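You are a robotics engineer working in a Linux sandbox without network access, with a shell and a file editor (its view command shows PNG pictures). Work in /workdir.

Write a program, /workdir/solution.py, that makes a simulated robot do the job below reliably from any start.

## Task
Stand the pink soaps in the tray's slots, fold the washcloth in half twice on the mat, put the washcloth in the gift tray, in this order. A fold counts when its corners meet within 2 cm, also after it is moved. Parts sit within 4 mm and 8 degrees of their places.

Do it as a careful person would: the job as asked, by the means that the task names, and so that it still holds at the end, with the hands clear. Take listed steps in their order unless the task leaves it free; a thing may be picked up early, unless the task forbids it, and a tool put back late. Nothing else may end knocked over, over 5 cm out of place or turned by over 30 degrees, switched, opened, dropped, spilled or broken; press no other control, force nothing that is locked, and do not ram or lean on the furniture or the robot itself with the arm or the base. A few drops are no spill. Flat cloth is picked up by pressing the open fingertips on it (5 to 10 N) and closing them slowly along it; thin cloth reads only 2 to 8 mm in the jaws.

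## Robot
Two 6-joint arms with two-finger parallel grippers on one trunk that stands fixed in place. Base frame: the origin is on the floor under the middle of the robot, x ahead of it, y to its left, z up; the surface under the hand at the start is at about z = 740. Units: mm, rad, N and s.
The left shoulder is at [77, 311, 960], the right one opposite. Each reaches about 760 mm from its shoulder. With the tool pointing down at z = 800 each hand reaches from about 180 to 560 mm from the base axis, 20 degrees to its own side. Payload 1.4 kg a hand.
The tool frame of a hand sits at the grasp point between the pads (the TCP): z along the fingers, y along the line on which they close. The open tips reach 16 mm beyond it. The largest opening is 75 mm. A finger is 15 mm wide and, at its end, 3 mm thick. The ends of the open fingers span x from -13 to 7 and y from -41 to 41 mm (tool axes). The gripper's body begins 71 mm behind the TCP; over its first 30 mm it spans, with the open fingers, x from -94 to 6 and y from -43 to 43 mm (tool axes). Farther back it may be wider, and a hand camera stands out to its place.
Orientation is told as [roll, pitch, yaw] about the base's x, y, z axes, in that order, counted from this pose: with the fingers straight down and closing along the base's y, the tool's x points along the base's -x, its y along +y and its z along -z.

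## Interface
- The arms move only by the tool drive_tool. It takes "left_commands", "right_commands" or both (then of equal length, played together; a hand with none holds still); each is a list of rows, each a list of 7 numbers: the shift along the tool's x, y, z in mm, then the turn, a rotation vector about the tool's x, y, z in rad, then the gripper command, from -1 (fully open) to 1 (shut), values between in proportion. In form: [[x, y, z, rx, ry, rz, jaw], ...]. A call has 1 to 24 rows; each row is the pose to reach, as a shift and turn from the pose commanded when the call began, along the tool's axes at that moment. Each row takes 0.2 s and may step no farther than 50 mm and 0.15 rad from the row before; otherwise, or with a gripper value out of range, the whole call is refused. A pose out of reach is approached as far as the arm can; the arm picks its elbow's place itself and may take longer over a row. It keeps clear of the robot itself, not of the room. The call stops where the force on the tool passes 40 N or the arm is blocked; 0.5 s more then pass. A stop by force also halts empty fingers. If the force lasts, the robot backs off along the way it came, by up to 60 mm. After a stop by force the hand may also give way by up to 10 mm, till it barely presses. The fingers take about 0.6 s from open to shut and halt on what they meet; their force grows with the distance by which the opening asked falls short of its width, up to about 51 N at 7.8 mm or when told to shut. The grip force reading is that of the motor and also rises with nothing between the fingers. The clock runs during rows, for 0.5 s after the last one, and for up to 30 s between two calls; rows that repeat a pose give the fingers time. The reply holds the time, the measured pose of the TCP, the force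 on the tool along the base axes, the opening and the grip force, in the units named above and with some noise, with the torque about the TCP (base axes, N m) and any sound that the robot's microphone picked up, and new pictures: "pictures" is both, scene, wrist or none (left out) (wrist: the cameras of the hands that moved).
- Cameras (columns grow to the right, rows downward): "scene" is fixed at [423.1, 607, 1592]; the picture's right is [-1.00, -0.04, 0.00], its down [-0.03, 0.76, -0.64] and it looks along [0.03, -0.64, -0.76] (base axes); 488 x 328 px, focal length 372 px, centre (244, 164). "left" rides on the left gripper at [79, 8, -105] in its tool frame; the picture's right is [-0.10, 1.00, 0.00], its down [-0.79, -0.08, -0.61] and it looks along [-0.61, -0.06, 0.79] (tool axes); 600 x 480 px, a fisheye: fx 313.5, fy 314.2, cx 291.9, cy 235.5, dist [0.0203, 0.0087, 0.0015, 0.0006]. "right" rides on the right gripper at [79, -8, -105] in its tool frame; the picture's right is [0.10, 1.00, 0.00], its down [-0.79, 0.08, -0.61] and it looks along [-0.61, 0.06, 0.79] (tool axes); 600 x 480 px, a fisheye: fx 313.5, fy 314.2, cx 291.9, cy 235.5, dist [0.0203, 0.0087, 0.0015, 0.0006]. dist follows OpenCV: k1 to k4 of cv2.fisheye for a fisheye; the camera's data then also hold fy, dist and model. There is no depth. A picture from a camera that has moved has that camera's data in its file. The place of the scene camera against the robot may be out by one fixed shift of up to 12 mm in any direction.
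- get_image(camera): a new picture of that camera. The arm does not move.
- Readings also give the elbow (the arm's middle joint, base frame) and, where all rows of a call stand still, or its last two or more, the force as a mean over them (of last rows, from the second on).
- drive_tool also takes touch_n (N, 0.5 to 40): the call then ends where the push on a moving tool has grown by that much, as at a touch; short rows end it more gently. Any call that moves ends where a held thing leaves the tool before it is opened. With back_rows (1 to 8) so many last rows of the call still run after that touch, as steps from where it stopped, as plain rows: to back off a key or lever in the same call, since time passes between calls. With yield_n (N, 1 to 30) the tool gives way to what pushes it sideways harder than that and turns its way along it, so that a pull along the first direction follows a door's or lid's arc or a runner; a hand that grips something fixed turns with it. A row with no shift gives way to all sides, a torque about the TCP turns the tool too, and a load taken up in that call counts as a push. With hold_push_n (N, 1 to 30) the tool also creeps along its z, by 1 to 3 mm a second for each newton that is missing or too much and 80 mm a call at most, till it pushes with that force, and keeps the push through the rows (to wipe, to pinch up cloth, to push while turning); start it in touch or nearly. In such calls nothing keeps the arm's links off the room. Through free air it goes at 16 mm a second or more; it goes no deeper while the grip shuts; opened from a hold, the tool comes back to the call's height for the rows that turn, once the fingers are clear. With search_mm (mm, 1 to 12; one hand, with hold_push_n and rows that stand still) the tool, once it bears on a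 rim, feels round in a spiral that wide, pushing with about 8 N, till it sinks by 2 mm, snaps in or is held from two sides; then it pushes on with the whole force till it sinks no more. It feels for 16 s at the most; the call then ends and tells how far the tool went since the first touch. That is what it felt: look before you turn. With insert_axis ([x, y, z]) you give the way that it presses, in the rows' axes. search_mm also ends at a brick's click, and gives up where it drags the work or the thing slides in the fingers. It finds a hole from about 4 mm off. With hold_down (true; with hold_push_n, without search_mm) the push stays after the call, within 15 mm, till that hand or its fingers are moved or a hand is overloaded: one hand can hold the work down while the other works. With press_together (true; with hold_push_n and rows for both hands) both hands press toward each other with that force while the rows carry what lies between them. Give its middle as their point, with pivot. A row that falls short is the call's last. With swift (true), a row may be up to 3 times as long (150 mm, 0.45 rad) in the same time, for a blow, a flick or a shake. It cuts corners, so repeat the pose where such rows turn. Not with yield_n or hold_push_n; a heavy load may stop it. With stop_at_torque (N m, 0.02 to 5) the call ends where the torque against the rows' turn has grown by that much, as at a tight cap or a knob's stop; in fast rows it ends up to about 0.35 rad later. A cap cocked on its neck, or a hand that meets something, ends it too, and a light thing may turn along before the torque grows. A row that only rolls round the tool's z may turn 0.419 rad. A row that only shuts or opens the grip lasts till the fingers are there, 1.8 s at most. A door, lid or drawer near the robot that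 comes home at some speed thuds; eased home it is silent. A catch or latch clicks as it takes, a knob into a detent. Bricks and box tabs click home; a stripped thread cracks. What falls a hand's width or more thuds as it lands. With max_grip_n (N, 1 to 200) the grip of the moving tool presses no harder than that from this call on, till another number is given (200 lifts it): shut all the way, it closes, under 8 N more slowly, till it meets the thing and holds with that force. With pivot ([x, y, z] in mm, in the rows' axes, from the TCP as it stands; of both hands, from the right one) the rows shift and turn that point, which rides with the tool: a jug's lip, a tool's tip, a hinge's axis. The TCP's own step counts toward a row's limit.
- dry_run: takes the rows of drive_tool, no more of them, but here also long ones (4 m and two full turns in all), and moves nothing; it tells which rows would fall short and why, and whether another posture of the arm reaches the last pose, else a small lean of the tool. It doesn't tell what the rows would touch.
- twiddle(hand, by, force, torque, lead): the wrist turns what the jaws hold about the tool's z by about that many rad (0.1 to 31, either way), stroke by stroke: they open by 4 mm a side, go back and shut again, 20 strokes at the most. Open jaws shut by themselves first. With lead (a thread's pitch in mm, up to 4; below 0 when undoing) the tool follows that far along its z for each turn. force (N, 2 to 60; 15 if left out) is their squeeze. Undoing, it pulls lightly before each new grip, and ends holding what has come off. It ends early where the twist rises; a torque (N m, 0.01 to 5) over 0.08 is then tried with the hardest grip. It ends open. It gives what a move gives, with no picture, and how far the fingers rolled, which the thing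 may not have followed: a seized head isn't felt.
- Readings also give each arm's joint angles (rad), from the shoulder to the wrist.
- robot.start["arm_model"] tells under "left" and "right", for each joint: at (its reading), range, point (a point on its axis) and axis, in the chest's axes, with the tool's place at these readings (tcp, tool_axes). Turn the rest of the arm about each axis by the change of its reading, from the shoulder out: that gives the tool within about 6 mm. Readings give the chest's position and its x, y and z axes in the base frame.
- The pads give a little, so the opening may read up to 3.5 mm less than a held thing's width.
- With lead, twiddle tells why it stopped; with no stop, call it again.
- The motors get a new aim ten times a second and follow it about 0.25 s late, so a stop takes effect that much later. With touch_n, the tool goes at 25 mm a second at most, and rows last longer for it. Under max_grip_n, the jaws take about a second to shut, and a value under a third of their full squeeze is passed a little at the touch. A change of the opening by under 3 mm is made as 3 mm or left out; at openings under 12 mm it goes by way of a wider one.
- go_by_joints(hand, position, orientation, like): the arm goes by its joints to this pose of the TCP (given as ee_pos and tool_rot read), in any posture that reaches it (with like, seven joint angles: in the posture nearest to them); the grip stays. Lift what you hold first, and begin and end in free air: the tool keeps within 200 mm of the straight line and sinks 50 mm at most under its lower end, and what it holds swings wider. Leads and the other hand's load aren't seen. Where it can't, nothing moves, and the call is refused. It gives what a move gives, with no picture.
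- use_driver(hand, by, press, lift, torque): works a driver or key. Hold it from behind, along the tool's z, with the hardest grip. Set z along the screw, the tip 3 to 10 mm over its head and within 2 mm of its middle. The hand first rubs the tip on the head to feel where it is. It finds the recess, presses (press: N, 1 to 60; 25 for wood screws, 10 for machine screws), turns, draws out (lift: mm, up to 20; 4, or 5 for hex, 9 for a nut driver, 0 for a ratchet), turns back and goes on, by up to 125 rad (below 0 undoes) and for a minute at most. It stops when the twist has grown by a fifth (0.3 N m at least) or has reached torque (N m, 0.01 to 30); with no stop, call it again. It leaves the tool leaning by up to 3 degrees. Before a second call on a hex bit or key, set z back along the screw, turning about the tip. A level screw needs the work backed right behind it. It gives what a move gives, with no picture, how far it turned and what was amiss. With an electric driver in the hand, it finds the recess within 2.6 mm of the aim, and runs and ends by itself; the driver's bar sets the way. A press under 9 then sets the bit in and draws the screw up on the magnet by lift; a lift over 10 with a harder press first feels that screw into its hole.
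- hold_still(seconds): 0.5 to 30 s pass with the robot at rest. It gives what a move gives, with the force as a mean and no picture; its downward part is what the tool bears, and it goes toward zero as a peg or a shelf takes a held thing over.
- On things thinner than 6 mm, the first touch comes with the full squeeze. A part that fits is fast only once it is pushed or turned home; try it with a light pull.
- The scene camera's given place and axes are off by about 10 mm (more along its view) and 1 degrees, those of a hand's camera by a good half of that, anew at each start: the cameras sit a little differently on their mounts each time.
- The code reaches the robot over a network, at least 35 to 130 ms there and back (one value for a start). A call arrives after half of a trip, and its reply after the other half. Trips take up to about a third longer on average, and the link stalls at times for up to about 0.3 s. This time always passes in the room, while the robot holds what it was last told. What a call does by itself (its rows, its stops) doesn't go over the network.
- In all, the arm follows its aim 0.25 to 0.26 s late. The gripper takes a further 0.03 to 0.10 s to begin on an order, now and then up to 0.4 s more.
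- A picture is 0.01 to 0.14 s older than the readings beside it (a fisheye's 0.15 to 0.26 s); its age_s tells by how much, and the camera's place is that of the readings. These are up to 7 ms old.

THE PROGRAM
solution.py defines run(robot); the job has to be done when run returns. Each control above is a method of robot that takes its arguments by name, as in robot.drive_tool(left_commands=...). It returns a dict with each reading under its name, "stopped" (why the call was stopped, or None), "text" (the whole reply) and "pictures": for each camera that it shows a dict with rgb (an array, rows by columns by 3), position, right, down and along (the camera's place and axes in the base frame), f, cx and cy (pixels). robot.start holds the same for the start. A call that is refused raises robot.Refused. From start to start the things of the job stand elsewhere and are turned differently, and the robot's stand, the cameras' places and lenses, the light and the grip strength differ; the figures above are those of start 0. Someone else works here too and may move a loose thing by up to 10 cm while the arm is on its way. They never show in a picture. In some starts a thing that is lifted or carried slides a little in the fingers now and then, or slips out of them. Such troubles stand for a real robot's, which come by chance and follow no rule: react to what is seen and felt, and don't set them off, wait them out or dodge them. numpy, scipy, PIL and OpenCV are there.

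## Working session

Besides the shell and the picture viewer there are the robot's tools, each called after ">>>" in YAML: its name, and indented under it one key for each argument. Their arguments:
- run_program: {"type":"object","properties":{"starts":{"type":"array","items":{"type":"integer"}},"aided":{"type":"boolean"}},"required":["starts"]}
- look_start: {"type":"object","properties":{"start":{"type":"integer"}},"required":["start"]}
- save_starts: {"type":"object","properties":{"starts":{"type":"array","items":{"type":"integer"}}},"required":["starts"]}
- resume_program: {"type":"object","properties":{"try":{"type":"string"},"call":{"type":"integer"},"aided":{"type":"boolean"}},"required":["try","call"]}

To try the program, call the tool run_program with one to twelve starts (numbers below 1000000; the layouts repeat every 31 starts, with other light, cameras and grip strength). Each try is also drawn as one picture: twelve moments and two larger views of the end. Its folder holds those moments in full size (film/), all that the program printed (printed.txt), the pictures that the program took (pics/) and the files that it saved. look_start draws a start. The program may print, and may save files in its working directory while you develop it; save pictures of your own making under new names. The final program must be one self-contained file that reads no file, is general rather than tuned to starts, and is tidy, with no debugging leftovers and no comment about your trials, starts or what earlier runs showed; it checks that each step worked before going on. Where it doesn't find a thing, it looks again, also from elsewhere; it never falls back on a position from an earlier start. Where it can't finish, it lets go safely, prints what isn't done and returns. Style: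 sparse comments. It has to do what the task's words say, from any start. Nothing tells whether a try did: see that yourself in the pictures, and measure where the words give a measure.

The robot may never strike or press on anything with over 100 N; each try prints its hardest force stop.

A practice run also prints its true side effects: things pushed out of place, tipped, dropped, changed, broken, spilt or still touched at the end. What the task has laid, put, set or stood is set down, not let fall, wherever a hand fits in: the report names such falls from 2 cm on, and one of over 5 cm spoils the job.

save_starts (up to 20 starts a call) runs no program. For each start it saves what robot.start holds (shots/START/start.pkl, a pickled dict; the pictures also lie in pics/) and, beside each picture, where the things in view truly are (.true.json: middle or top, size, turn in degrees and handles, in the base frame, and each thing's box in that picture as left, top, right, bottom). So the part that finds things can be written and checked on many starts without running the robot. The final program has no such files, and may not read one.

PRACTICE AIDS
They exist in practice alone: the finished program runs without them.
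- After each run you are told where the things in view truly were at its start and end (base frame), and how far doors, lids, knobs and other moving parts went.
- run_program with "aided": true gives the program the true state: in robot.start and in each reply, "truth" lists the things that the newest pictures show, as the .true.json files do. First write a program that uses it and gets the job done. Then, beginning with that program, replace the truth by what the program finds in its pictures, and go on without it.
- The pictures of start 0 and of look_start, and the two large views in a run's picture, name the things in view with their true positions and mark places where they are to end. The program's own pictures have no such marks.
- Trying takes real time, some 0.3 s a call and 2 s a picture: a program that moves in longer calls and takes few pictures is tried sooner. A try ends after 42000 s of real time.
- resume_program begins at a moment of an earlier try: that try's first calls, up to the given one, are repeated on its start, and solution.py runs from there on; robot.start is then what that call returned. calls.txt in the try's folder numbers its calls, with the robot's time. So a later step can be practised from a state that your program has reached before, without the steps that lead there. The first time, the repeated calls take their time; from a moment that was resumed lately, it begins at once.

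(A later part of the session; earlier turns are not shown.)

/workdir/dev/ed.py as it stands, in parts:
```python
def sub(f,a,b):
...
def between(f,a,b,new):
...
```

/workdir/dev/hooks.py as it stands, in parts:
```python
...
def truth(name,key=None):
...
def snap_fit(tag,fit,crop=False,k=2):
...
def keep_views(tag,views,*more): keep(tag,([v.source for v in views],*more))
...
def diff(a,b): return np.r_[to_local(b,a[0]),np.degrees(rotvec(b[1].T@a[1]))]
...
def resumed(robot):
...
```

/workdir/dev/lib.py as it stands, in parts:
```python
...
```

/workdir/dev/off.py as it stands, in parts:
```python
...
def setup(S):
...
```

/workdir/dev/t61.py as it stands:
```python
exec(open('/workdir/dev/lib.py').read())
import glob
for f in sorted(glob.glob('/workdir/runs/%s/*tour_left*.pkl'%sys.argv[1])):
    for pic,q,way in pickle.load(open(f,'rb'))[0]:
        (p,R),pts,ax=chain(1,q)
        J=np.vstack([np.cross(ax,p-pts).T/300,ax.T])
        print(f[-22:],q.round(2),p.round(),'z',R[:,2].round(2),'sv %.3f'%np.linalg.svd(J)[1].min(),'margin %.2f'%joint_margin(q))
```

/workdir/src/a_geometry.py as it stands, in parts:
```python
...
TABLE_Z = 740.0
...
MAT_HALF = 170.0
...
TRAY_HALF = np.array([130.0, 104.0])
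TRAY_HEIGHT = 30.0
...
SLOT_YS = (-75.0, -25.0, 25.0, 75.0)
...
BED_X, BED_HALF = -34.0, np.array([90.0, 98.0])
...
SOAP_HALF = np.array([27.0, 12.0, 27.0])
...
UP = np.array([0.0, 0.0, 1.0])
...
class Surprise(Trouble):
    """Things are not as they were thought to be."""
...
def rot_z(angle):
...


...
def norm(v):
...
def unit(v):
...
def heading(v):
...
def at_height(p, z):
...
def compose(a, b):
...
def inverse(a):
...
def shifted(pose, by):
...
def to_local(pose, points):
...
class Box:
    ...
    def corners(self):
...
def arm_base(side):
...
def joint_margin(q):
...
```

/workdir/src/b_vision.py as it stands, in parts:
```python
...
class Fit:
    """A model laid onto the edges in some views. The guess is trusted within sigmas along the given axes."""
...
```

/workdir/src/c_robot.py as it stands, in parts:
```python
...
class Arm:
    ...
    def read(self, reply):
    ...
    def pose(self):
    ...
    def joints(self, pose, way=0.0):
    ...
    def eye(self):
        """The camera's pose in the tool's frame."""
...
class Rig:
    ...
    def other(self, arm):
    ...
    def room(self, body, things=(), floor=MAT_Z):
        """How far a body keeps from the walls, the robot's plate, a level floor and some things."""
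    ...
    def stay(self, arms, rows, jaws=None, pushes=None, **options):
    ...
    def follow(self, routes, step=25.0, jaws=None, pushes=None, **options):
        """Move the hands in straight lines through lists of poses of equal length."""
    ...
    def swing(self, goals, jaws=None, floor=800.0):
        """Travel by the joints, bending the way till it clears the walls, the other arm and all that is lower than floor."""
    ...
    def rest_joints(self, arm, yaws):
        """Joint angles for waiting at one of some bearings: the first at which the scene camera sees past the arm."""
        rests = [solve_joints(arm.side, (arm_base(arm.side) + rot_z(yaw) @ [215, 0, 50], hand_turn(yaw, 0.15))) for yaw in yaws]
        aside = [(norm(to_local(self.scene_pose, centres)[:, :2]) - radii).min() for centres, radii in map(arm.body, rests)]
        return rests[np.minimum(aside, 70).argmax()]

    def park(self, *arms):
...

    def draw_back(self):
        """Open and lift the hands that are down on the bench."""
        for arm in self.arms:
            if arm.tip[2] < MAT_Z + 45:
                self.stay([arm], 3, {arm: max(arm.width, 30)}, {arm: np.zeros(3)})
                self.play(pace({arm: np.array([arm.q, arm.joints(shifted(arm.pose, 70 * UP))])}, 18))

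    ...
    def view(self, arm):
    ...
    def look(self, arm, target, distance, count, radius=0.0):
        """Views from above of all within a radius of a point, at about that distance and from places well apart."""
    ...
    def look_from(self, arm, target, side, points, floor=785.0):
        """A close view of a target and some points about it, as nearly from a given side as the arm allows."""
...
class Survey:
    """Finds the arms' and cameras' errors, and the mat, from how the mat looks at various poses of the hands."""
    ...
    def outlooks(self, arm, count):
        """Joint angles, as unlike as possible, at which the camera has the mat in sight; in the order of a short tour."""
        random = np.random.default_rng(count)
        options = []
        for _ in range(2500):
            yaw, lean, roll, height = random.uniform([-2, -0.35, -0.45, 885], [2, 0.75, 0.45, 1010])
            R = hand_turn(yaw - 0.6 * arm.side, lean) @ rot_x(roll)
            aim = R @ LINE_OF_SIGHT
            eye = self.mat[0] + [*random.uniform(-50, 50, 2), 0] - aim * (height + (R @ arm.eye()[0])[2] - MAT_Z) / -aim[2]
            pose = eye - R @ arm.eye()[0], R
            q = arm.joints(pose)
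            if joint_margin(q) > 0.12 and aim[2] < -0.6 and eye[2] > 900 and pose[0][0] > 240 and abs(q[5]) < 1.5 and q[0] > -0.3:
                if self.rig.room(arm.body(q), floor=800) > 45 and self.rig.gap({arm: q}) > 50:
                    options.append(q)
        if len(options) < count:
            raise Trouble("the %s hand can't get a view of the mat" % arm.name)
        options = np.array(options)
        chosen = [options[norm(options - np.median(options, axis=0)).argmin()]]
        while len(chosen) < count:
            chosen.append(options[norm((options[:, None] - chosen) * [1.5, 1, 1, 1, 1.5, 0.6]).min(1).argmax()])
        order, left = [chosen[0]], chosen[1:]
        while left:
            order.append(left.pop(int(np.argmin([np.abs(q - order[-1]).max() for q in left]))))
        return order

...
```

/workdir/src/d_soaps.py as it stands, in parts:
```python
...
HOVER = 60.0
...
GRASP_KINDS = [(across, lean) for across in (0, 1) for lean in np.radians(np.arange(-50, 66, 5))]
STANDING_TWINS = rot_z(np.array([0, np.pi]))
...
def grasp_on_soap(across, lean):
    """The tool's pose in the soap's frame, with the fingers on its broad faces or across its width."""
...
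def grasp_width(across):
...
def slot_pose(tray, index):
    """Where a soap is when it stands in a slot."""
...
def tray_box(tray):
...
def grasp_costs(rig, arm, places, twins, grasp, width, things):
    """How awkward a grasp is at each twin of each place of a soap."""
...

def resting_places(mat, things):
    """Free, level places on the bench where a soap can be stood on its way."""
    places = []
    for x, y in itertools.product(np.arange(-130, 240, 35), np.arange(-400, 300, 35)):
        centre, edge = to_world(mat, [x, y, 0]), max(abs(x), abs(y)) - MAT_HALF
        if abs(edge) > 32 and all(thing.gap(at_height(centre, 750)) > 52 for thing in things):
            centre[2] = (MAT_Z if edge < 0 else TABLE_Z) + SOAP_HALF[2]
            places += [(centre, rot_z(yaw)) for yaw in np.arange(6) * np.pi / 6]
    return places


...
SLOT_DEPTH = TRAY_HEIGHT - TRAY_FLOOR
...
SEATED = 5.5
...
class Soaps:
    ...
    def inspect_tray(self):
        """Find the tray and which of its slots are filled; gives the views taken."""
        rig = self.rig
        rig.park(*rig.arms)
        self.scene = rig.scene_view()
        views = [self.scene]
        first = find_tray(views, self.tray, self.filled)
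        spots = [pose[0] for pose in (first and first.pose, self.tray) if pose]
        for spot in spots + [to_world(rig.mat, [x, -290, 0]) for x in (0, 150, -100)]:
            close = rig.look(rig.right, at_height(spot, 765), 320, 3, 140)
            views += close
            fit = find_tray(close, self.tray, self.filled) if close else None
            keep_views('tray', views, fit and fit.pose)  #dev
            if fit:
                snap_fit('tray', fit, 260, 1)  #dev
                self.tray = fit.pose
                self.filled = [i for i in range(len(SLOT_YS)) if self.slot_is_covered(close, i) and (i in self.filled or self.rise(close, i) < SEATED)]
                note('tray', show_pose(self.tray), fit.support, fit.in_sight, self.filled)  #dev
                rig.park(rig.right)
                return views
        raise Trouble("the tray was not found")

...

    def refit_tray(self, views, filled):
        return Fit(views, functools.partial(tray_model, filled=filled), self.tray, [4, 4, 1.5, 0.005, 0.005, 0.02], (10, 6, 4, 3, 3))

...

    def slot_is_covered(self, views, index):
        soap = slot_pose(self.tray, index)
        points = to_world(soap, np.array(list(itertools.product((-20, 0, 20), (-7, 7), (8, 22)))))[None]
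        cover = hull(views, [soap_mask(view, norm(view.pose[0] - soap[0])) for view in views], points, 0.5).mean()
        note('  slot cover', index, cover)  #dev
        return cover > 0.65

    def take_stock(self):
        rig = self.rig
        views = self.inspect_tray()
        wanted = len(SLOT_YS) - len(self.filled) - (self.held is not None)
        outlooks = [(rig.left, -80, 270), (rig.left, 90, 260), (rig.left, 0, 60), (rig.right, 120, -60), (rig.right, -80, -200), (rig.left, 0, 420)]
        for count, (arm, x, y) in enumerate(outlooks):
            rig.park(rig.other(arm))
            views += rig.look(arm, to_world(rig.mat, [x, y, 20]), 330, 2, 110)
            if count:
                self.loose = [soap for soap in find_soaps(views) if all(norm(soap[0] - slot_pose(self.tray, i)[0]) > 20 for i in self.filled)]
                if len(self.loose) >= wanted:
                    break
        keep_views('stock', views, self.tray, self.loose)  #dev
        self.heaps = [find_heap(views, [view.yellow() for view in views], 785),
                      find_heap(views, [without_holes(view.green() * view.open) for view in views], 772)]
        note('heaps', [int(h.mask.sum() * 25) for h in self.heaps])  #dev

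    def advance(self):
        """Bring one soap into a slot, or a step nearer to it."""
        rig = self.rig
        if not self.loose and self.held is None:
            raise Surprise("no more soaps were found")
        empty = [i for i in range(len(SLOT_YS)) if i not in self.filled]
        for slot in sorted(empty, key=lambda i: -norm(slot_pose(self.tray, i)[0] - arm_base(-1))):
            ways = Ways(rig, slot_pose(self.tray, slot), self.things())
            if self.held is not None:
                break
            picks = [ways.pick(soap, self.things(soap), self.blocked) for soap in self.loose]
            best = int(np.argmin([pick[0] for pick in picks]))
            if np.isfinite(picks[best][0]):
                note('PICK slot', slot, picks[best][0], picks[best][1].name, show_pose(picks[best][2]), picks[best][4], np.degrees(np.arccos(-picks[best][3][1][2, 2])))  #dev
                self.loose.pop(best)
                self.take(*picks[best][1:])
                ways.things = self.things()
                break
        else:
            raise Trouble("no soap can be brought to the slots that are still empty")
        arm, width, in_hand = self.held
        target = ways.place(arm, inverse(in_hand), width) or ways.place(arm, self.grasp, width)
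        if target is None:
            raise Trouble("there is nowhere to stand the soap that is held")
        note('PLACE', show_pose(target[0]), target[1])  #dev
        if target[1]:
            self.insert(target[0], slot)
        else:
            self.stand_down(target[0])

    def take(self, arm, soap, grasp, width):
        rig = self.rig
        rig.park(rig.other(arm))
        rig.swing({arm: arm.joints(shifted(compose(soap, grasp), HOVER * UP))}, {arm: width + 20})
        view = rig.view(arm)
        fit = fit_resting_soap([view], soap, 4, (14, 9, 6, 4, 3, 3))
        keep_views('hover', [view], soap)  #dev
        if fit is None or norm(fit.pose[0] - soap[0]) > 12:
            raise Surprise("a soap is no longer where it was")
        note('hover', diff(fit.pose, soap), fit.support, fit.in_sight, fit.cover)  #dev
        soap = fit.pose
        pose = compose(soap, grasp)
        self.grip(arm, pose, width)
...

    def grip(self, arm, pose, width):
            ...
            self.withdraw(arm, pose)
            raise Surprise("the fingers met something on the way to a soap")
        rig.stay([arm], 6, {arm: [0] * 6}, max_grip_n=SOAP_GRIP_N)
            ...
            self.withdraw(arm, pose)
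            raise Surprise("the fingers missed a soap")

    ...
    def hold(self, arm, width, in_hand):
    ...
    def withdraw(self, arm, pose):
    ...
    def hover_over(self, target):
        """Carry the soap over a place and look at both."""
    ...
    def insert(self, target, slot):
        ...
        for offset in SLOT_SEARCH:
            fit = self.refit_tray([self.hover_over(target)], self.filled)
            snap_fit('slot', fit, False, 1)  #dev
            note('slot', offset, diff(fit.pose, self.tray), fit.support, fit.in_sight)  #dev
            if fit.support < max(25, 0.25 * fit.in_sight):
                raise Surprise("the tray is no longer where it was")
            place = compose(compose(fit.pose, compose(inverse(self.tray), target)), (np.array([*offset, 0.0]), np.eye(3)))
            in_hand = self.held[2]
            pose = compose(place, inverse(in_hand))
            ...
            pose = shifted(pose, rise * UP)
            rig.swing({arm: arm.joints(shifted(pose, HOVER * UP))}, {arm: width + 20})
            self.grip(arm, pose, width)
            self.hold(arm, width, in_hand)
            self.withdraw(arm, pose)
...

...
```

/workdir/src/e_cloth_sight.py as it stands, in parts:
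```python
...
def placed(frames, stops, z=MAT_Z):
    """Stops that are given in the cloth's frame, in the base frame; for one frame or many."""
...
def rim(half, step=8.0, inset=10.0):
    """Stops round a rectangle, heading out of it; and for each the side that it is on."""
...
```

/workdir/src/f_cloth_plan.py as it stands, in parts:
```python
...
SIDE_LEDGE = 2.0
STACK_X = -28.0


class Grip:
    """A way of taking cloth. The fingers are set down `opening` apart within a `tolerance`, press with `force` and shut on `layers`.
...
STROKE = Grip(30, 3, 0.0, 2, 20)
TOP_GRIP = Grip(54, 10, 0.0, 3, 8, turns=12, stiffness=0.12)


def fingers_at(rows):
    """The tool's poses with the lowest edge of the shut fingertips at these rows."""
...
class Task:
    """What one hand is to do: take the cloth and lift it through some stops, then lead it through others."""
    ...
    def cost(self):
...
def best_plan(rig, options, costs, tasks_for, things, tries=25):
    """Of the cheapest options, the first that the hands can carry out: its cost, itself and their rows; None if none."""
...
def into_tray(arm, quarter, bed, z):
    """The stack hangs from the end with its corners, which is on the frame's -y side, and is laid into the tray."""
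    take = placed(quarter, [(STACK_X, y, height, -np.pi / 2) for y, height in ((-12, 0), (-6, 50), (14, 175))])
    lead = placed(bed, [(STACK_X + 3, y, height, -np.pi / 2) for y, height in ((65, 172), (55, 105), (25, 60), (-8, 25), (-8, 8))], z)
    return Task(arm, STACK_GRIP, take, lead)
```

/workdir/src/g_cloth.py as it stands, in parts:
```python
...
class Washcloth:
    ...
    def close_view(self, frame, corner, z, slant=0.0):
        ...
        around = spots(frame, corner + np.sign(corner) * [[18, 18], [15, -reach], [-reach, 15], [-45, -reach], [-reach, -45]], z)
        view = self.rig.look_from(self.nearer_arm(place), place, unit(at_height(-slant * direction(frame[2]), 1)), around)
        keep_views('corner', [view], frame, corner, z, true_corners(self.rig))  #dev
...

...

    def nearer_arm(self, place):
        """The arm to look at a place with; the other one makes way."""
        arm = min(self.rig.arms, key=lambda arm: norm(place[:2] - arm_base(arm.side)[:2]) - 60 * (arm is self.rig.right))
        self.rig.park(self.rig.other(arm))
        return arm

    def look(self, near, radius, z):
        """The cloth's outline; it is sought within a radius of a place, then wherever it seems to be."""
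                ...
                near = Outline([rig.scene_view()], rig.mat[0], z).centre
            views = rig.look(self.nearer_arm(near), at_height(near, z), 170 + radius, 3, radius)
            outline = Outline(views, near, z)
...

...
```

```bash
cd /workdir; sed -i "s/pickle.load(open(f,'rb'))\[0\]/pickle.load(open(f,'rb'))/" dev/t61.py; python3 dev/t61.py 059_start19; grep -n "JOINT_LOW\|JOINT_HIGH" src/a_geometry.py | head -4; sed -n 160,206p src/a_geometry.py
```

```text
t19/k001_tour_left.pkl [ 0.71  0.38  1.41  1.    1.54 -0.28] [378.  36. 969.] z [ 0.24 -0.25 -0.94] sv 0.285 margin 0.53
t19/k001_tour_left.pkl [ 0.37 -0.29  2.15  0.73  1.28  0.17] [303. 147. 981.] z [ 0.36 -0.45 -0.82] sv 0.388 margin 0.81
t19/k001_tour_left.pkl [1.07 0.24 1.83 0.63 2.   1.25] [288. -51. 925.] z [ 0.55 -0.14 -0.82] sv 0.328 margin 0.81
t19/k001_tour_left.pkl [0.39 0.51 1.48 0.85 1.29 1.28] [444.  49. 929.] z [ 0.16 -0.36 -0.92] sv 0.285 margin 0.68
t19/k001_tour_left.pkl [1.05 0.9  0.66 1.35 2.02 1.17] [ 344. -125.  946.] z [ 0.48  0.04 -0.88] sv 0.110 margin 0.19
t19/k001_tour_left.pkl [0.26 1.1  0.64 1.2  1.13 1.12] [545.  62. 890.] z [ 0.07 -0.46 -0.88] sv 0.104 margin 0.24
t19/k001_tour_left.pkl [0.33 1.1  0.61 1.15 1.17 0.57] [535.  45. 888.] z [ 0.12 -0.46 -0.88] sv 0.097 margin 0.21
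t19/k001_tour_left.pkl [0.41 1.06 0.59 1.16 1.21 0.2 ] [521.  26. 901.] z [ 0.14 -0.45 -0.88] sv 0.093 margin 0.19
t19/k001_tour_left.pkl [ 0.08  0.44  1.34  1.1   1.04 -1.5 ] [499. 217. 977.] z [ 0.19 -0.52 -0.83] sv 0.254 margin 0.44
t19/k002_tour_left.pkl [ 0.71  0.42  1.41  0.84  1.42 -0.07] [387.  -9. 965.] z [ 0.25 -0.41 -0.88] sv 0.278 margin 0.70
t19/k002_tour_left.pkl [ 0.2  -0.41  2.21  0.76  1.12 -1.07] [328. 207. 991.] z [ 0.39 -0.52 -0.76] sv 0.334 margin 0.77
t19/k002_tour_left.pkl [ 0.93  0.95  0.68  1.3   1.78 -1.48] [435. -78. 934.] z [ 0.29 -0.04 -0.96] sv 0.115 margin 0.23
t19/k002_tour_left.pkl [0.44 1.09 0.6  1.14 1.27 1.13] [525. -13. 896.] z [ 0.14 -0.39 -0.91] sv 0.094 margin 0.20
t19/k002_tour_left.pkl [1.12 0.96 0.67 1.36 2.03 1.21] [ 315. -138.  918.] z [ 0.46  0.07 -0.89] sv 0.112 margin 0.17
t19/k002_tour_left.pkl [1.02 0.07 2.   0.47 1.93 1.33] [290. -43. 951.] z [ 0.57 -0.27 -0.77] sv 0.349 margin 0.73
159:JOINT_LOW = np.array([-2.583, -1.535, 0.40, -1.535, 0.035, -2.059])
160:JOINT_HIGH = np.array([3.019, 2.059, 3.054, 1.535, 3.106, 2.059])
205:    return np.minimum(q - JOINT_LOW, JOINT_HIGH - q).min(-1)
JOINT_HIGH = np.array([3.019, 2.059, 3.054, 1.535, 3.106, 2.059])
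UPPER_ARM, FOREARM, WRIST_LINK = 264.0, np.array([245.0, 0.0, 60.0]), 74.0
WRIST_TO_TCP = np.array([44.0, 0.0, 166.3])
FLANGE = np.array([[0.0, 0.0, 1.0], [0.0, 1.0, 0.0], [-1.0, 0.0, 0.0]])


def arm_base(side):
    return np.array([60.0, 300.0 * side, 960.0])


def chain(side, q):
    """The tool's pose, a point on each joint's axis, and the axes; for one set of joint angles or many."""
    q = np.moveaxis(q, -1, 0)
    R = rot_z(-side * q[0])
    axes = [-side * R[..., 2]] + [R[..., 1]] * 3
    points = [arm_base(side) + reach * R[..., 0] for reach in (0, 20)]
    for angle, link in zip((q[1], q[2] - np.pi / 2, q[3]), (UPPER_ARM * UP, FOREARM, [WRIST_LINK, 0, 0])):
        R = R @ rot_y(angle)
        points.append(points[-1] + R @ link)
    axes.append(side * R[..., 2])
    R = R @ rot_z(side * (q[4] - np.pi / 2))
    axes.append(-side * R[..., 0])
    R = R @ rot_x(-side * q[5]) @ FLANGE
    return (points[-1] + R @ WRIST_TO_TCP, R), np.stack(points + points[-1:], -2), np.stack(axes, -2)


def solve_joints(side, pose):
    """Elbow-up joint angles for one pose or many, regardless of their limits; the arm points at what is too far for it."""
    wrist = pose[0] - pose[1] @ WRIST_TO_TCP - arm_base(side)
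    azimuth = heading(wrist)
    M = rot_z(-azimuth) @ pose[1] @ FLANGE.T
    pitch = np.arctan2(-M[..., 2, 0], M[..., 0, 0])
    r = norm(wrist[..., :2]) - 20 - WRIST_LINK * np.cos(pitch)
    z = wrist[..., 2] + WRIST_LINK * np.sin(pitch)
    fore = norm(FOREARM)
    cosine = (r * r + z * z - UPPER_ARM ** 2 - fore ** 2) / (2 * UPPER_ARM * fore)
    bend = np.arccos(np.clip(cosine, -1, 0.996))
    q2 = np.arctan2(r, z) - np.arctan2(fore * np.sin(bend), UPPER_ARM + fore * np.cos(bend))
    q3 = bend + np.arctan2(FOREARM[2], FOREARM[0])
    return np.stack([-side * azimuth, q2, q3, pitch - q2 - q3 + np.pi / 2,
                     np.pi / 2 + side * np.arcsin(np.clip(M[..., 1, 0], -1, 1)),
                     -side * np.arctan2(-M[..., 1, 2], M[..., 1, 1])], -1)


def joint_margin(q):
    return np.minimum(q - JOINT_LOW, JOINT_HIGH - q).min(-1)
```

```bash
cd /workdir; cat > dev/t62.py <<'EOF'
exec(open('/workdir/dev/off.py').read())
note=lambda *a:None
def slot_costs(rig,tray):
    things=[tray_box(tray)]
    out=[]
    for i in range(4):
        th=things+[Box(slot_pose(tray,j),SOAP_HALF) for j in range(4) if j!=i and norm(slot_pose(tray,j)[0]-arm_base(-1))>norm(slot_pose(tray,i)[0]-arm_base(-1))]
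        c=[(grasp_costs(rig,arm,[slot_pose(tray,i)],STANDING_TWINS,grasp_on_soap(*k),grasp_width(k[0]),th).min(),arm.name[0],k[0],int(np.degrees(k[1]))) for arm in rig.arms for k in GRASP_KINDS]
        b=min(c); out.append('%.1f %s%d %d'%b)
    return out
for S in range(31):
    rig,w,c,T=setup(S); tray=w.soaps.tray
    o=slot_costs(rig,tray)
    if max(float(x.split()[0]) for x in o)>0.7: print(S,o)
rig,w,c,T=setup(15); tray=w.soaps.tray
for d,turn in [(20,0),(30,0),(40,0),(48,0),(60,0),(80,0),(0,-25),(0,25),(25,-25),(45,-25),(25,25),(45,25)]:
    t=(tray[0]+d*at_height(unit(arm_base(-1)[:2]-tray[0][:2]),0),rot_z(np.radians(turn))@tray[1]); print(d,turn,slot_costs(rig,t))
EOF
python3 dev/t62.py
```

```text
15 ['inf l0 -50', 'inf l0 -50', '0.7 l1 55', '0.5 r0 45']
27 ['0.8 r0 50', '0.1 r0 10', '0.1 r0 14', '0.1 r0 14']
20 0 ['inf l0 -50', '1.9 r0 50', '0.5 r0 45', '0.4 r0 40']
30 0 ['inf l0 -50', '0.8 r0 50', '0.5 r0 45', '0.3 r0 35']
40 0 ['inf l0 -50', '0.8 r0 50', '0.4 r0 40', '0.3 r0 35']
48 0 ['inf l0 -50', '0.5 r0 45', '0.4 r0 40', '0.2 r0 29']
60 0 ['0.9 r0 50', '0.5 r0 45', '0.3 r0 35', '0.2 r0 29']
80 0 ['0.5 r0 45', '0.4 r0 40', '0.2 r0 29', '0.2 r0 25']
0 -25 ['inf l0 -50', '2.3 r0 50', '0.8 r0 50', '0.8 r0 50']
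0 25 ['inf l0 -50', '0.7 r1 55', '0.6 l1 45', '0.4 r0 40']
25 -25 ['0.8 r0 50', '0.8 r0 50', '0.5 r0 45', '0.5 r0 45']
45 -25 ['0.5 r0 45', '0.5 r0 45', '0.4 r0 40', '0.4 r0 40']
25 25 ['inf l0 -50', '0.6 r1 50', '0.5 r0 45', '0.2 r0 29']
45 25 ['1.9 r1 50', '0.6 r1 45', '0.4 r0 40', '0.2 r0 25']
```

```bash
cd /workdir; mkdir -p old/src_0113; cp src/*.py old/src_0113/; sed -n 1,158p src/a_geometry.py; cat dev/hooks.py
```

```text
"""Stand the soaps in the tray, spread the washcloth, fold it twice and lay it in the tray.

Lengths are in mm and angles in rad; a pose is a pair (position, rotation matrix) in the base frame.
"""
import contextlib
import copy
import functools
import itertools

import cv2
import numpy as np
from scipy import ndimage

TABLE_Z = 740.0
MAT_Z = 742.0
MAT_HALF = 170.0
# The bench in the mat's frame: its front edge, and the walls behind it and on its right.
BENCH_FRONT, BENCH_BACK, BENCH_RIGHT = -190.0, 510.0, -470.0
TRAY_HALF = np.array([130.0, 104.0])
TRAY_HEIGHT = 30.0
TRAY_FLOOR = 5.0
SLOT_X = 94.0
SLOT_YS = (-75.0, -25.0, 25.0, 75.0)
SLOT_HALF = np.array([28.0, 13.0])
BED_X, BED_HALF = -34.0, np.array([90.0, 98.0])
BED_HALF = np.array([90.0, 98.0])
SOAP_HALF = np.array([27.0, 12.0, 27.0])
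SOAP_ROUNDING = 2.0
FINGER_REACH = 16.0
FULL_OPENING = 75.0

UP = np.array([0.0, 0.0, 1.0])
TOOL_DOWN = np.diag([-1.0, 1.0, -1.0])


class Trouble(Exception):
    """A step could not be done."""


class Surprise(Trouble):
    """Things are not as they were thought to be."""


# ---------------------------------------------------------------- geometry

def rot(vector):
    return cv2.Rodrigues(np.asarray(vector, float))[0]


def rotvec(R):
    return cv2.Rodrigues(np.ascontiguousarray(R, float))[0].ravel()


def rot_about(axis, angle):
    R = np.zeros(np.shape(angle) + (3, 3))
    i, j = (axis + 1) % 3, (axis + 2) % 3
    R[..., axis, axis] = 1
    R[..., i, i] = R[..., j, j] = np.cos(angle)
    R[..., i, j], R[..., j, i] = -np.sin(angle), np.sin(angle)
    return R


def rot_x(angle):
    return rot_about(0, angle)


def rot_y(angle):
    return rot_about(1, angle)


def rot_z(angle):
    return rot_about(2, angle)


def turned(R, v):
    return (R @ np.asarray(v, float)[..., None])[..., 0]


def norm(v):
    return np.linalg.norm(v, axis=-1)


def unit(v):
    v = np.asarray(v, float)
    return v / np.maximum(norm(v), 1e-9)[..., None]


def wrap(a, period=2 * np.pi):
    return (a + period / 2) % period - period / 2


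def heading(v):
    return np.arctan2(v[..., 1], v[..., 0])


def at_height(p, z):
    return np.array([p[0], p[1], z], float)


def hand_turn(yaw, lean=0.0):
    """Fingers down, turned by yaw, their tips swung by lean away from the camera's side."""
    return rot_z(yaw) @ rot_y(-lean) @ TOOL_DOWN


def compose(a, b):
    return a[0] + turned(a[1], b[0]), a[1] @ b[1]


def inverse(a):
    back = np.swapaxes(a[1], -1, -2)
    return -turned(back, a[0]), back


def shifted(pose, by):
    return pose[0] + by, pose[1]


def blend(a, b, t):
    return a[0] + t * (b[0] - a[0]), rot(t * rotvec(b[1] @ a[1].T)) @ a[1]


def to_world(pose, points):
    return np.asarray(points, float) @ pose[1].T + pose[0]


def to_local(pose, points):
    return (np.asarray(points, float) - pose[0]) @ pose[1]


def carried(poses, points):
    """The points at each of many poses."""
    return points @ np.swapaxes(poses[1], -1, -2) + poses[0][..., None, :]


class Box:
    def __init__(self, pose, half):
        self.pose, self.half = pose, np.asarray(half, float)

    def gap(self, points):
        beyond = np.abs(to_local(self.pose, points)) - self.half
        return norm(np.maximum(beyond, 0)) + np.minimum(beyond.max(-1), 0)

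    def corners(self):
        return to_world(self.pose, np.array(list(itertools.product((-1, 1), repeat=3))) * self.half)


def twist(axis, through, about):
    return np.r_[np.cross(axis, about - through), axis]


def frame_twists(pose, about):
    """How a point and its axes move with shifts and turns along the axes of pose."""
    return [np.r_[a, 0, 0, 0] for a in pose[1].T] + [twist(a, pose[0], about) for a in pose[1].T]


# ---------------------------------------------------------------- arm kinematics

SIDE = {"left": 1, "right": -1}
import pickle, os, time
np.set_printoptions(precision=2,suppress=True,linewidth=220)
_T={'t':0.0,'n':0,'k':0}
def note(*a):
    s=' '.join(f'{x:.2f}' if isinstance(x,(float,np.floating)) else str(x) for x in a)
    if '/runs/' in os.getcwd():
        with open('log.txt','a') as f: f.write(f"[{_T['n']} {_T['t']:.0f}s] {s}\n")
    else: print(s)
def keep(name,obj):
    if '/runs/' in os.getcwd():
        _T['k']+=1
        with open(f"k{_T['k']:03d}_{name}.pkl",'wb') as f: pickle.dump(obj,f)
def bgr(view): return np.clip(view.rgb[:,:,::-1]*190/view.level,0,255).astype(np.uint8)
def show_fit(fit,k=2,crop=False):
    out=[]
    for v in dict.fromkeys(m[0] for m in fit.marks):
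        im=cv2.resize(bgr(v),None,fx=k,fy=k,interpolation=cv2.INTER_CUBIC)
        for m in fit.marks:
            if m[0] is not v: continue
            for a,b,f in zip(*m[1:]):
                if np.abs(a).max()>2000: continue
                cv2.circle(im,tuple(np.int32((a*k+(k-1)/2)*8)),7,(0,255,0) if f else (255,80,0),-1,cv2.LINE_AA,3)
                if f: cv2.circle(im,tuple(np.int32((b*k+(k-1)/2)*8)),5,(0,0,255),-1,cv2.LINE_AA,3)
        if crop:
            P=np.vstack([m[1] for m in fit.marks if m[0] is v]); c=np.int32((P.min(0)+P.max(0))/2*k); r=int(crop*k)
            c=np.clip(c,0,im.shape[1::-1]); im=np.pad(im,((r,r),(r,r),(0,0)))[c[1]:c[1]+2*r,c[0]:c[0]+2*r]
        out.append(im)
    return out
def snap(name,im):
    if '/runs/' in os.getcwd():
        _T['k']+=1; cv2.imwrite(f"d{_T['k']:03d}_{name}.jpg",im,[cv2.IMWRITE_JPEG_QUALITY,88])
def calibrated(robot):
    rig=Rig(robot); key='/workdir/ck/cal_%s.pkl'%('_'.join('%.1f'%v for v in rig.scene_pose[0]))
    if os.path.exists(key):
        d=pickle.load(open(key,'rb'))
        for a in rig.arms: a.__dict__.update(d[a.name])
        rig.scene_pose,rig.scene_white,mat=d['scene']; rig.mat=mat
        for a in rig.arms:
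            if robot.start[a.name+'_gripper_force']>15: a.jaw=0
        if robot.start['time_s']<1: rig.stay(rig.arms,2,{a:75 for a in rig.arms}); rig.park(*rig.arms)
    else:
        Survey(rig).run(); mat=rig.mat
        d={a.name:{k:getattr(a,k) for k in ('errors','white','hidden','tips','mounts')} for a in rig.arms}; d['scene']=(rig.scene_pose,rig.scene_white,mat)
        pickle.dump(d,open(key,'wb'))
    return rig,mat
def truth(name,key=None):
    return [t for t in (_T.get('truth') or []) if t['name']==name and (key is None or key in t)]
def shot(rig,tag,cams=('scene','left','right')):
    ims=[]
    for c in cams[::-1]:
        im=rig.picture(c)['rgb'][:,:,::-1]
        if c=='scene': im=cv2.resize(im[40:,90:400],None,fx=480/288,fy=480/288,interpolation=cv2.INTER_CUBIC)[:480]
        else: im=im[:400,60:540]; im=np.pad(im,((0,80),(0,0),(0,0)))
        ims.append(np.clip(im*(200/np.percentile(im,90)),0,255).astype(np.uint8))
    im=np.ascontiguousarray(np.hstack(ims[::-1])); cv2.putText(im,tag,(5,20),0,0.7,(0,0,255),2); snap(tag,im)
    t=truth('washcloth')
    note(tag,*[(a.name[0],np.round(a.pose[0]).astype(int).tolist(),round(a.width,1),np.round(a.force).astype(int).tolist()) for a in rig.arms],*([np.int32(t[0]['own_corners']).tolist(),t[0].get('lies_open'),t[0].get('top_z')] if t else []))
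def snap_fit(tag,fit,crop=False,k=2):
    if _T.get('fits'):
        ims=show_fit(fit,k,crop); h=max(i.shape[0] for i in ims); im=np.hstack([np.pad(i,((0,h-i.shape[0]),(0,0),(0,0))) for i in ims])
        cv2.putText(im,'%s %d/%d'%(tag,fit.support,fit.in_sight),(5,20),0,0.6,(0,0,255),2); snap(tag,im); _T.setdefault('ims',[]).append(im)
def keep_views(tag,views,*more): keep(tag,([v.source for v in views],*more))
def show_pose(p): return np.r_[p[0],np.degrees(heading(p[1][:,0]))]
def diff(a,b): return np.r_[to_local(b,a[0]),np.degrees(rotvec(b[1].T@a[1]))]
_MATS=[[x,y,0] for x in (388,438,488) for y in (-90,-40,10)]+[[423,-338,0],[387,-303,0]]
def true_corners(rig,fresh=True):
    if not _T.get('truth'): return None
    if fresh: rig.picture('scene')
    t=truth('washcloth')
    if not t: return None
    off=at_height(rig.mat[0]-min(_MATS,key=lambda p:norm(p-at_height(rig.mat[0],0))),0)
    return np.array(t[0]['own_corners'])+off
def cloth_truth(rig):
    C=true_corners(rig)
    if C is None: return ''
    fr=_T.get('frame')
    if fr is not None:
        D=C[:,:2]-fr[:2]; u=direction(fr[2]); C=np.c_[D@u,fr[3]*(D@(u[::-1]*[-1,1])),C[:,2]]
    return 'C '+' '.join('(%.0f,%.0f,%.0f)'%(c[0],c[1],c[2]-MAT_Z) for c in C)+' span %.0f'%max(norm((a-b)[:2]) for a in C for b in C)
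def outline_picture(o,views):
    pts=o.grid.points(o.z); ims=[]
    for v in views:
        im=np.ascontiguousarray(v.look_up(bgr(v),pts))
        cv2.polylines(im,[np.int32((o.contour-o.grid.origin)/o.grid.step)[:,::-1]],True,(255,0,0),1)
        for p,h,d in o.corners():
            a=np.int32((p[:2]-o.grid.origin)/o.grid.step)[::-1]; cv2.circle(im,tuple(map(int,a)),4,(0,0,255),1)
        im=np.ascontiguousarray(im[::-1,::-1])
        for p,h,d in o.corners():
            a=np.array(o.grid.shape)[::-1]-np.int32((p[:2]-o.grid.origin)/o.grid.step)[::-1]; cv2.putText(im,'%.1f'%d,(int(a[0])+5,int(a[1])),0,0.5,(0,0,255),1)
        ims.append(im[66:-66,66:-66])
    return np.hstack(ims)
def snap_outline(o,views): snap('outline',outline_picture(o,views))
def resumed(robot):
    rig,mat=calibrated(robot); soaps=Soaps(rig); key='/workdir/ck/tray_%s.pkl'%('_'.join('%.1f'%v for v in rig.scene_pose[0]))
    if os.path.exists(key): soaps.tray,soaps.filled,soaps.heaps=pickle.load(open(key,'rb'))
    else:
        import json,re
        S=int(re.search(r'start(\d+)',os.getcwd()).group(1))%31
        t=[x for c in ('scene','right','left') for x in json.load(open(f'/workdir/shots/{S}/pics/000_{c}.true.json'))['things'] if x['name']=='gift tray' and 'centre' in x][0]
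        turn=[v for k,v in t.items() if 'turn' in k or 'yaw' in k][0]
        soaps.tray=(np.array(t.get('centre',t.get('top')),float),rot_z(np.radians(turn))); soaps.filled=[0,1,2,3]
        soaps.take_stock(); pickle.dump((soaps.tray,soaps.filled,[h.__dict__|{'grid':h.grid.__dict__} for h in soaps.heaps]),open(key,'wb'))
    for i,h in enumerate(soaps.heaps):
        if isinstance(h,dict):
            g=Grid.__new__(Grid); g.__dict__.update(h['grid']); soaps.heaps[i]=Heap(g,h['mask'],h['top'])
    soaps.scene=rig.scene_view()
    return rig,Washcloth(rig,soaps)
def collect(w,frame,corner,z,tag):
    rig=w.rig; place=placed(frame,[[*corner,0,0]],z)[0,:3]; arm=w.nearer_arm(place); views=[]; got=[]
    for u,v in ((0,0),(0.29,0.29),(0,1.0),(0.71,0.71),(1.2,0)):
        d=placed(frame,[[u*np.sign(corner[0]),v*np.sign(corner[1]),1,0]],0)[0,:3]-at_height(frame,0)
        views.append(rig.look_from(arm,place,unit(d))); e=views[-1].pose[0]
        got.append(np.r_[(in_frame(frame,e[:2])-corner)*np.sign(corner)/(e[2]-z),norm(e-place)/100].round(1).tolist())
    keep_views('rim_'+tag,views,frame,corner,z,true_corners(rig)); note('collected',tag,got)
def local_corners(rig,frame): return in_frame(frame,true_corners(rig)[:,:2])
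def true_near(rig,frame,corner):
    C=true_corners(rig,False)
    if C is None: return ''
    L=np.c_[in_frame(frame,C[:,:2]),C[:,2]-MAT_Z]; L=L[norm(L[:,:2]-corner)<70]
    return 'true '+' '.join('(%.0f,%.0f,%.0f)'%tuple(c) for c in L[np.argsort(L[:,2])])
def cloth_only(robot):
    rig,mat=calibrated(robot); soaps=Soaps(rig); soaps.take_stock(); loose=soaps.loose
    soaps.heaps+=[Box(s,SOAP_HALF) for s in loose]
    return rig,Washcloth(rig,soaps)
```

```bash
cd /workdir; python3 - <<'EOF'
exec(open('dev/ed.py').read())
sub('src/a_geometry.py','''BED_X, BED_HALF = -34.0, np.array([90.0, 98.0])
BED_HALF = np.array([90.0, 98.0])
''','''BED_X, BED_HALF = -34.0, np.array([90.0, 98.0])
''')
sub('src/a_geometry.py','TRAY_FLOOR = 5.0\n','TRAY_FLOOR = 5.0\nTRAY_WALL = 6.0\n')
sub('src/c_robot.py','if joint_margin(q) > 0.12 and aim[2] < -0.6 and eye[2] > 900 and pose[0][0] > 240 and abs(q[5]) < 1.5 and q[0] > -0.3:',
 'if joint_margin(q) > 0.12 and aim[2] < -0.6 and eye[2] > 900 and pose[0][0] > 240 and abs(q[5]) < 1.5 and q[0] > -0.3 and q[2] > 0.8:')
sub('src/c_robot.py','return rests[np.minimum(aside, 70).argmax()]','return rests[np.minimum(aside, 40).argmax()]')
f='src/d_soaps.py'
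sub(f,'''def resting_places(mat, things):''','''def reach_costs(rig, trays):
    """How awkward the worst slot is to get at, for each of some poses of the tray."""
    slots = [slot_pose(tray, i) for tray in trays for i in range(len(SLOT_YS))]
    rims = [Box(tray_box(trays[0]).pose, [900, 900, TRAY_HEIGHT / 2])]
    costs = [grasp_costs(rig, arm, slots, STANDING_TWINS, grasp_on_soap(*kind), grasp_width(kind[0]), rims).min(1) for arm in rig.arms for kind in GRASP_KINDS]
    return np.min(costs, axis=0).reshape(len(trays), -1).max(1)


def resting_places(mat, things):''')
sub(f,'''        if not self.loose and self.held is None:
            raise Surprise("no more soaps were found")
''','''        if not self.loose and self.held is None:
            raise Surprise("no more soaps were found")
        if self.held is None and not self.filled and reach_costs(rig, [self.tray])[0] > 1.5:
            self.draw_tray_nearer()
''')
sub(f,'''    def take(self, arm, soap, grasp, width):''','''    def draw_tray_nearer(self):
        """Draw the tray by a wall, as little as it takes for the hands to reach all its slots."""
        rig, things, steps = self.rig, self.things()[1:], np.arange(-75, 76, 15)
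        frame = np.r_[self.tray[0][:2], heading(self.tray[1][:, 0]), 1]
        moves = np.array(list(itertools.product(steps, steps, np.radians([-20, -10, 0, 10, 20]), [0])))
        rims = placed(frame + moves, rim(TRAY_HALF, 30, 0)[0], TABLE_Z + 15)[..., :3]
        on_mat = np.maximum(MAT_HALF - np.abs(to_local(rig.mat, rims)[..., :2]).max(-1), 0).max(-1)
        trays = [(at_height(goal, self.tray[0][2]), rot_z(goal[2])) for goal in frame + moves]
        costs = reach_costs(rig, trays) + (norm(moves[:, :2]) / 40) ** 2 + np.abs(moves[:, 2]) + on_mat / 100
        best = np.argmin(np.where(rig.room((rims, 0), things, floor=0) > 5, costs, np.inf))
        x, y = TRAY_HALF - TRAY_WALL / 2
        walls = [(-x, 0, 0, 0)] + [(BED_X, side * y, 0, np.pi / 2) for side in (-1, 1)]
        tasks = [Task(arm, WALL_GRIP, *placed([frame, frame + moves[best]], [wall], TABLE_Z + 15)) for arm in rig.arms for wall in walls]
        plan = best_plan(rig, tasks, [task.cost() for task in tasks], lambda task: [task], things)
        note('DRAW TRAY', moves[best], costs[best], plan and plan[2])  #dev
        if plan and moves[best].any():
            arm = plan[1].arm
            start, end = zip(*fingers_at(plan[2][arm]))
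            rig.park(rig.other(arm))
            rig.swing({arm: arm.joints(shifted(start, HOVER * UP))}, {arm: WALL_GRIP.opening})
            self.confirm_tray(rig.view(arm))
            self.grip(arm, start, TRAY_WALL)
            rig.follow({arm: [end]}, 8)
            rig.stay([arm], 4, {arm: WALL_GRIP.opening})
            self.withdraw(arm, end)
            self.tray = trays[best]
            self.take_stock()

    def take(self, arm, soap, grasp, width):''')
sub(f,'''raise Surprise("the fingers met something on the way to a soap")''','''raise Surprise("the fingers met something on their way down")''')
sub(f,'''raise Surprise("the fingers missed a soap")''','''raise Surprise("the fingers missed what they were to take")''')
between(f,'''    def refit_tray(self, views, filled):''','''    def slot_is_covered(''','''    def refit_tray(self, view, filled):
        return Fit([view], functools.partial(tray_model, filled=filled), self.tray, [4, 4, 1.5, 0.005, 0.005, 0.02], (10, 6, 4, 3, 3))

    def confirm_tray(self, view):
        """The tray's pose as a close view shows it."""
        fit = self.refit_tray(view, self.filled)
        note('tray seen', diff(fit.pose, self.tray), fit.support, fit.in_sight)  #dev
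        if fit.support < max(25, 0.25 * fit.in_sight):
            raise Surprise("the tray is no longer where it was")
        return fit.pose

    def slanting_view(self, slot):
        rig, soap = self.rig, slot_pose(self.tray, slot)
        arm = rig.nearer_arm(soap[0])
        side = at_height(unit(arm_base(arm.side)[:2] - soap[0][:2]), 1)
        return rig.look_from(arm, soap[0], unit(side), Box(soap, SOAP_HALF + 15).corners(), 815)

    def rise(self, view, slot):
        """How much too high the soap in a slot stands; the slot's depth if it doesn't show in it."""
        home = slot_pose(self.refit_tray(view, self.filled + [slot]).pose, slot)
        fits = [Fit([view], soap_top_model, shifted(home, z * UP), [1, 0.7, 8, 0.02, 0.03, 0.02], (10, 7, 4, 3, 3), home[1]) for z in (0, SLOT_DEPTH / 2, SLOT_DEPTH)]
        fit = max(fits, key=lambda fit: fit.support)
        keep_views('rise', [view], self.tray, self.filled, slot)  #dev
        note('  rise', slot, diff(fit.pose, home), [(round(f.pose[0][2] - home[0][2], 1), int(f.support), int(f.in_sight)) for f in fits])  #dev
        return fit.pose[0][2] - home[0][2] if fit.support >= 22 else SLOT_DEPTH

''')
sub(f,'''                self.filled = [i for i in range(len(SLOT_YS)) if self.slot_is_covered(close, i) and (i in self.filled or self.rise(close, i) < SEATED)]
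''','''                covered = [i for i in range(len(SLOT_YS)) if self.slot_is_covered(close, i)]
                self.filled = [i for i in covered if i in self.filled or self.rise(self.slanting_view(i), i) < SEATED]
''')
sub(f,'''                rig.park(rig.right)
                return views''','''                rig.park(*rig.arms)
                return views''')
sub(f,'''            fit = self.refit_tray([self.hover_over(target)], self.filled)
            snap_fit('slot', fit, False, 1)  #dev
            note('slot', offset, diff(fit.pose, self.tray), fit.support, fit.in_sight)  #dev
            if fit.support < max(25, 0.25 * fit.in_sight):
                raise Surprise("the tray is no longer where it was")
            place = compose(compose(fit.pose, compose(inverse(self.tray), target)), (np.array([*offset, 0.0]), np.eye(3)))
''','''            tray = self.confirm_tray(self.hover_over(target))
            place = compose(compose(tray, compose(inverse(self.tray), target)), (np.array([*offset, 0.0]), np.eye(3)))
''')
sub(f,'''            view = rig.view(arm)
            keep_views('released', [view], arm.pose, place)  #dev
            rise = self.rise([view], slot)
            if rise >= SEATED:
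                rise = min(rise, self.rise(rig.look(arm, place[0], 230, 2), slot))
''','''            rise = self.rise(rig.view(arm), slot)
            if rise >= SEATED:
                rise = min(rise, self.rise(self.slanting_view(slot), slot))
''')
sub(f,'''            rig.swing({arm: arm.joints(shifted(pose, HOVER * UP))}, {arm: width + 20})
            self.grip(arm, pose, width)
            self.hold(arm, width, in_hand)''','''            rig.park(rig.other(arm))
            rig.swing({arm: arm.joints(shifted(pose, HOVER * UP))}, {arm: width + 20})
            self.grip(arm, pose, width)
            self.hold(arm, width, in_hand)''')
g='src/g_cloth.py'
between(g,'    def nearer_arm(self, place):','    def look(self, near','')
s=open(g).read().replace('self.nearer_arm(near)','rig.nearer_arm(near)').replace('self.rig.look_from(self.nearer_arm(place)','self.rig.look_from(self.rig.nearer_arm(place)'); open(g,'w').write(s)
sub('src/c_robot.py','''    def draw_back(self):''','''    def nearer_arm(self, place):
        """The arm to look at a place with; the other one makes way."""
        arm = min(self.arms, key=lambda arm: norm(place[:2] - arm_base(arm.side)[:2]) - 60 * (arm is self.right))
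        self.park(self.other(arm))
        return arm

    def draw_back(self):''')
sub('src/f_cloth_plan.py','TOP_GRIP = Grip(54, 10, 0.0, 3, 8, turns=12, stiffness=0.12)\n','TOP_GRIP = Grip(54, 10, 0.0, 3, 8, turns=12, stiffness=0.12)\nWALL_GRIP = Grip(30, 0, 0.0, 0, 2, stiffness=1000.0)\n')
sub('src/f_cloth_plan.py','STACK_X = -28.0\n','')
sub('src/f_cloth_plan.py','(STACK_X, y, height','(-28, y, height')
sub('src/f_cloth_plan.py','(STACK_X + 3, y, height','(-25, y, height')
EOF
cat dev/ed.py; grep -n "def between\|def slot_is_covered\|def look(self, near" src/*.py; cat > dev/t63.py <<'EOF'
exec(open('/workdir/dev/off.py').read())
import time
for S in range(31):
    rig,w,c,T=setup(S); sv=Survey(rig); sv.mat=rig.mat; t=time.time(); r=reach_costs(rig,[w.soaps.tray])[0]; t=time.time()-t
    if S in (1,2,4,13,15,19,21,27): 
        for a in rig.arms: a.mounts=a.mounts[:1]
        print(S,'%.2f %.1fs'%(r,t),[np.round([q[2] for q in sv.outlooks(a,9)],1).tolist() for a in rig.arms])
    elif r>0.6: print(S,r)
rig,w,c,T=setup(15); s=w.soaps; s.filled=[]; s.heaps=s.heaps[1:]; rig.park=lambda *a:1/0; t=time.time()
try: s.draw_tray_nearer()
except ZeroDivisionError: print(time.time()-t)
EOF
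python3 dev/build.py dev; python3 dev/t63.py
```

```text
def sub(f,a,b):
    f='/workdir/src/'+f if '/' not in f else f
    s=open(f).read(); assert s.count(a)==1,(f,a,s.count(a)); open(f,'w').write(s.replace(a,b))
def between(f,a,b,new):
    f='/workdir/src/'+f if '/' not in f else f
    s=open(f).read(); assert s.count(a)==1,(f,a,s.count(a)); i=s.index(a); j=s.index(b,i+len(a)); open(f,'w').write(s[:i]+new+s[j:])
src/d_soaps.py:193:    def slot_is_covered(self, views, index):
src/e_cloth_sight.py:170:        def between(a, b):
src/g_cloth.py:195:    def look(self, near, radius, z):
1 0.34 0.1s [[1.6, 0.9, 1.2, 2.1, 2.2, 0.9, 1.8, 2.4, 2.2], [1.5, 0.9, 1.2, 1.9, 2.5, 1.1, 1.0, 2.0, 2.1]]
2 0.15 0.1s [[1.5, 2.3, 2.2, 1.8, 1.1, 0.9, 0.9, 1.0, 1.8], [1.6, 2.5, 1.8, 1.2, 0.8, 1.0, 0.9, 2.1, 2.4]]
4 0.30 0.1s [[1.1, 0.9, 0.8, 1.0, 1.6, 1.4, 0.8, 1.2, 0.9], [1.9, 2.6, 2.0, 1.3, 1.1, 2.2, 1.3, 1.3, 2.5]]
13 0.37 0.0s [[1.5, 2.1, 1.1, 1.7, 0.9, 1.0, 1.3, 0.9, 1.9], [1.5, 2.2, 2.4, 1.2, 0.8, 0.9, 0.8, 2.0, 2.2]]
15 inf 0.0s [[1.6, 0.9, 1.2, 2.1, 2.2, 0.8, 1.8, 2.4, 1.5], [1.5, 0.9, 1.2, 1.9, 2.5, 1.1, 1.0, 2.0, 2.1]]
19 0.24 0.1s [[1.5, 2.1, 1.1, 1.7, 1.0, 1.0, 1.3, 0.9, 1.9], [1.5, 2.2, 2.4, 1.2, 0.8, 0.9, 0.8, 2.0, 2.2]]
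21 0.15 0.1s [[1.1, 0.9, 0.9, 1.0, 1.2, 1.6, 1.4, 1.2, 0.8], [1.9, 2.6, 2.0, 1.3, 1.1, 2.2, 1.3, 1.3, 2.5]]
27 0.76 0.1s [[1.6, 0.9, 1.8, 2.4, 2.2, 0.9, 1.2, 2.1, 2.2], [1.5, 0.9, 1.2, 1.9, 2.5, 1.1, 1.0, 2.0, 2.1]]
  plan <__main__.Task object at 0x7fa2befea9e0> cost 0.03 0.03 [('right', [[-38.0, 10.0], [-58.0, 10.0]])]
DRAW TRAY [-30.     0.    -0.35   0.  ] 2.45 {<__main__.Arm object at 0x7fa2bef5e120>: array([[ 543.81, -227.08,  755.  ,   -0.66,    0.17,   -0.  ],
       [ 484.3 , -194.3 ,  755.  ,   -1.01,    0.17,   -0.  ]])}
1.5403800010681152
```

```bash
cd /workdir; python3 - <<'EOF'
exec(open('dev/ed.py').read())
f='src/d_soaps.py'
sub(f,'if self.held is None and not self.filled and reach_costs','if self.held is None and reach_costs')
sub(f,'''        rig, things, steps = self.rig, self.things()[1:], np.arange(-75, 76, 15)
''','''        rig, steps = self.rig, np.arange(-75, 76, 15)
''')
sub(f,'''        best = np.argmin(np.where(rig.room((rims, 0), things, floor=0) > 5, costs, np.inf))
''','''        room = rig.room((rims, 0), self.heaps + [Box(soap, SOAP_HALF) for soap in self.loose], floor=0)
        best = np.argmin(np.where(room > 5, costs, np.inf))
''')
sub(f,'lambda task: [task], things)','lambda task: [task], self.things()[1:])')
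EOF
cat > exp/e35.py <<'EOF'
# seating check from dedicated views
def run(robot):
    rig,w=resumed(robot); s=w.soaps; s.filled=[0,1,2,3]
    for k in range(3):
        for i in range(4):
            s.filled=[j for j in range(4) if j!=i]
            v=s.slanting_view(i); note('view',to_local(slot_pose(s.tray,i),v.pose[0])); s.rise(v,i)
    note([t['centre'] for t in truth('guest soap')])
EOF
grep -n "SOAPS DONE" runs/057_start[37]/log.txt; python3 dev/build.py exp/e35.py; ls ck | wc -l; grep -n "calibrated\|ck/" dev/build.py src/*.py | head
```

```text
runs/057_start3/log.txt:124:[198 347s] SOAPS DONE
runs/057_start7/log.txt:130:[212 370s] SOAPS DONE
11
```

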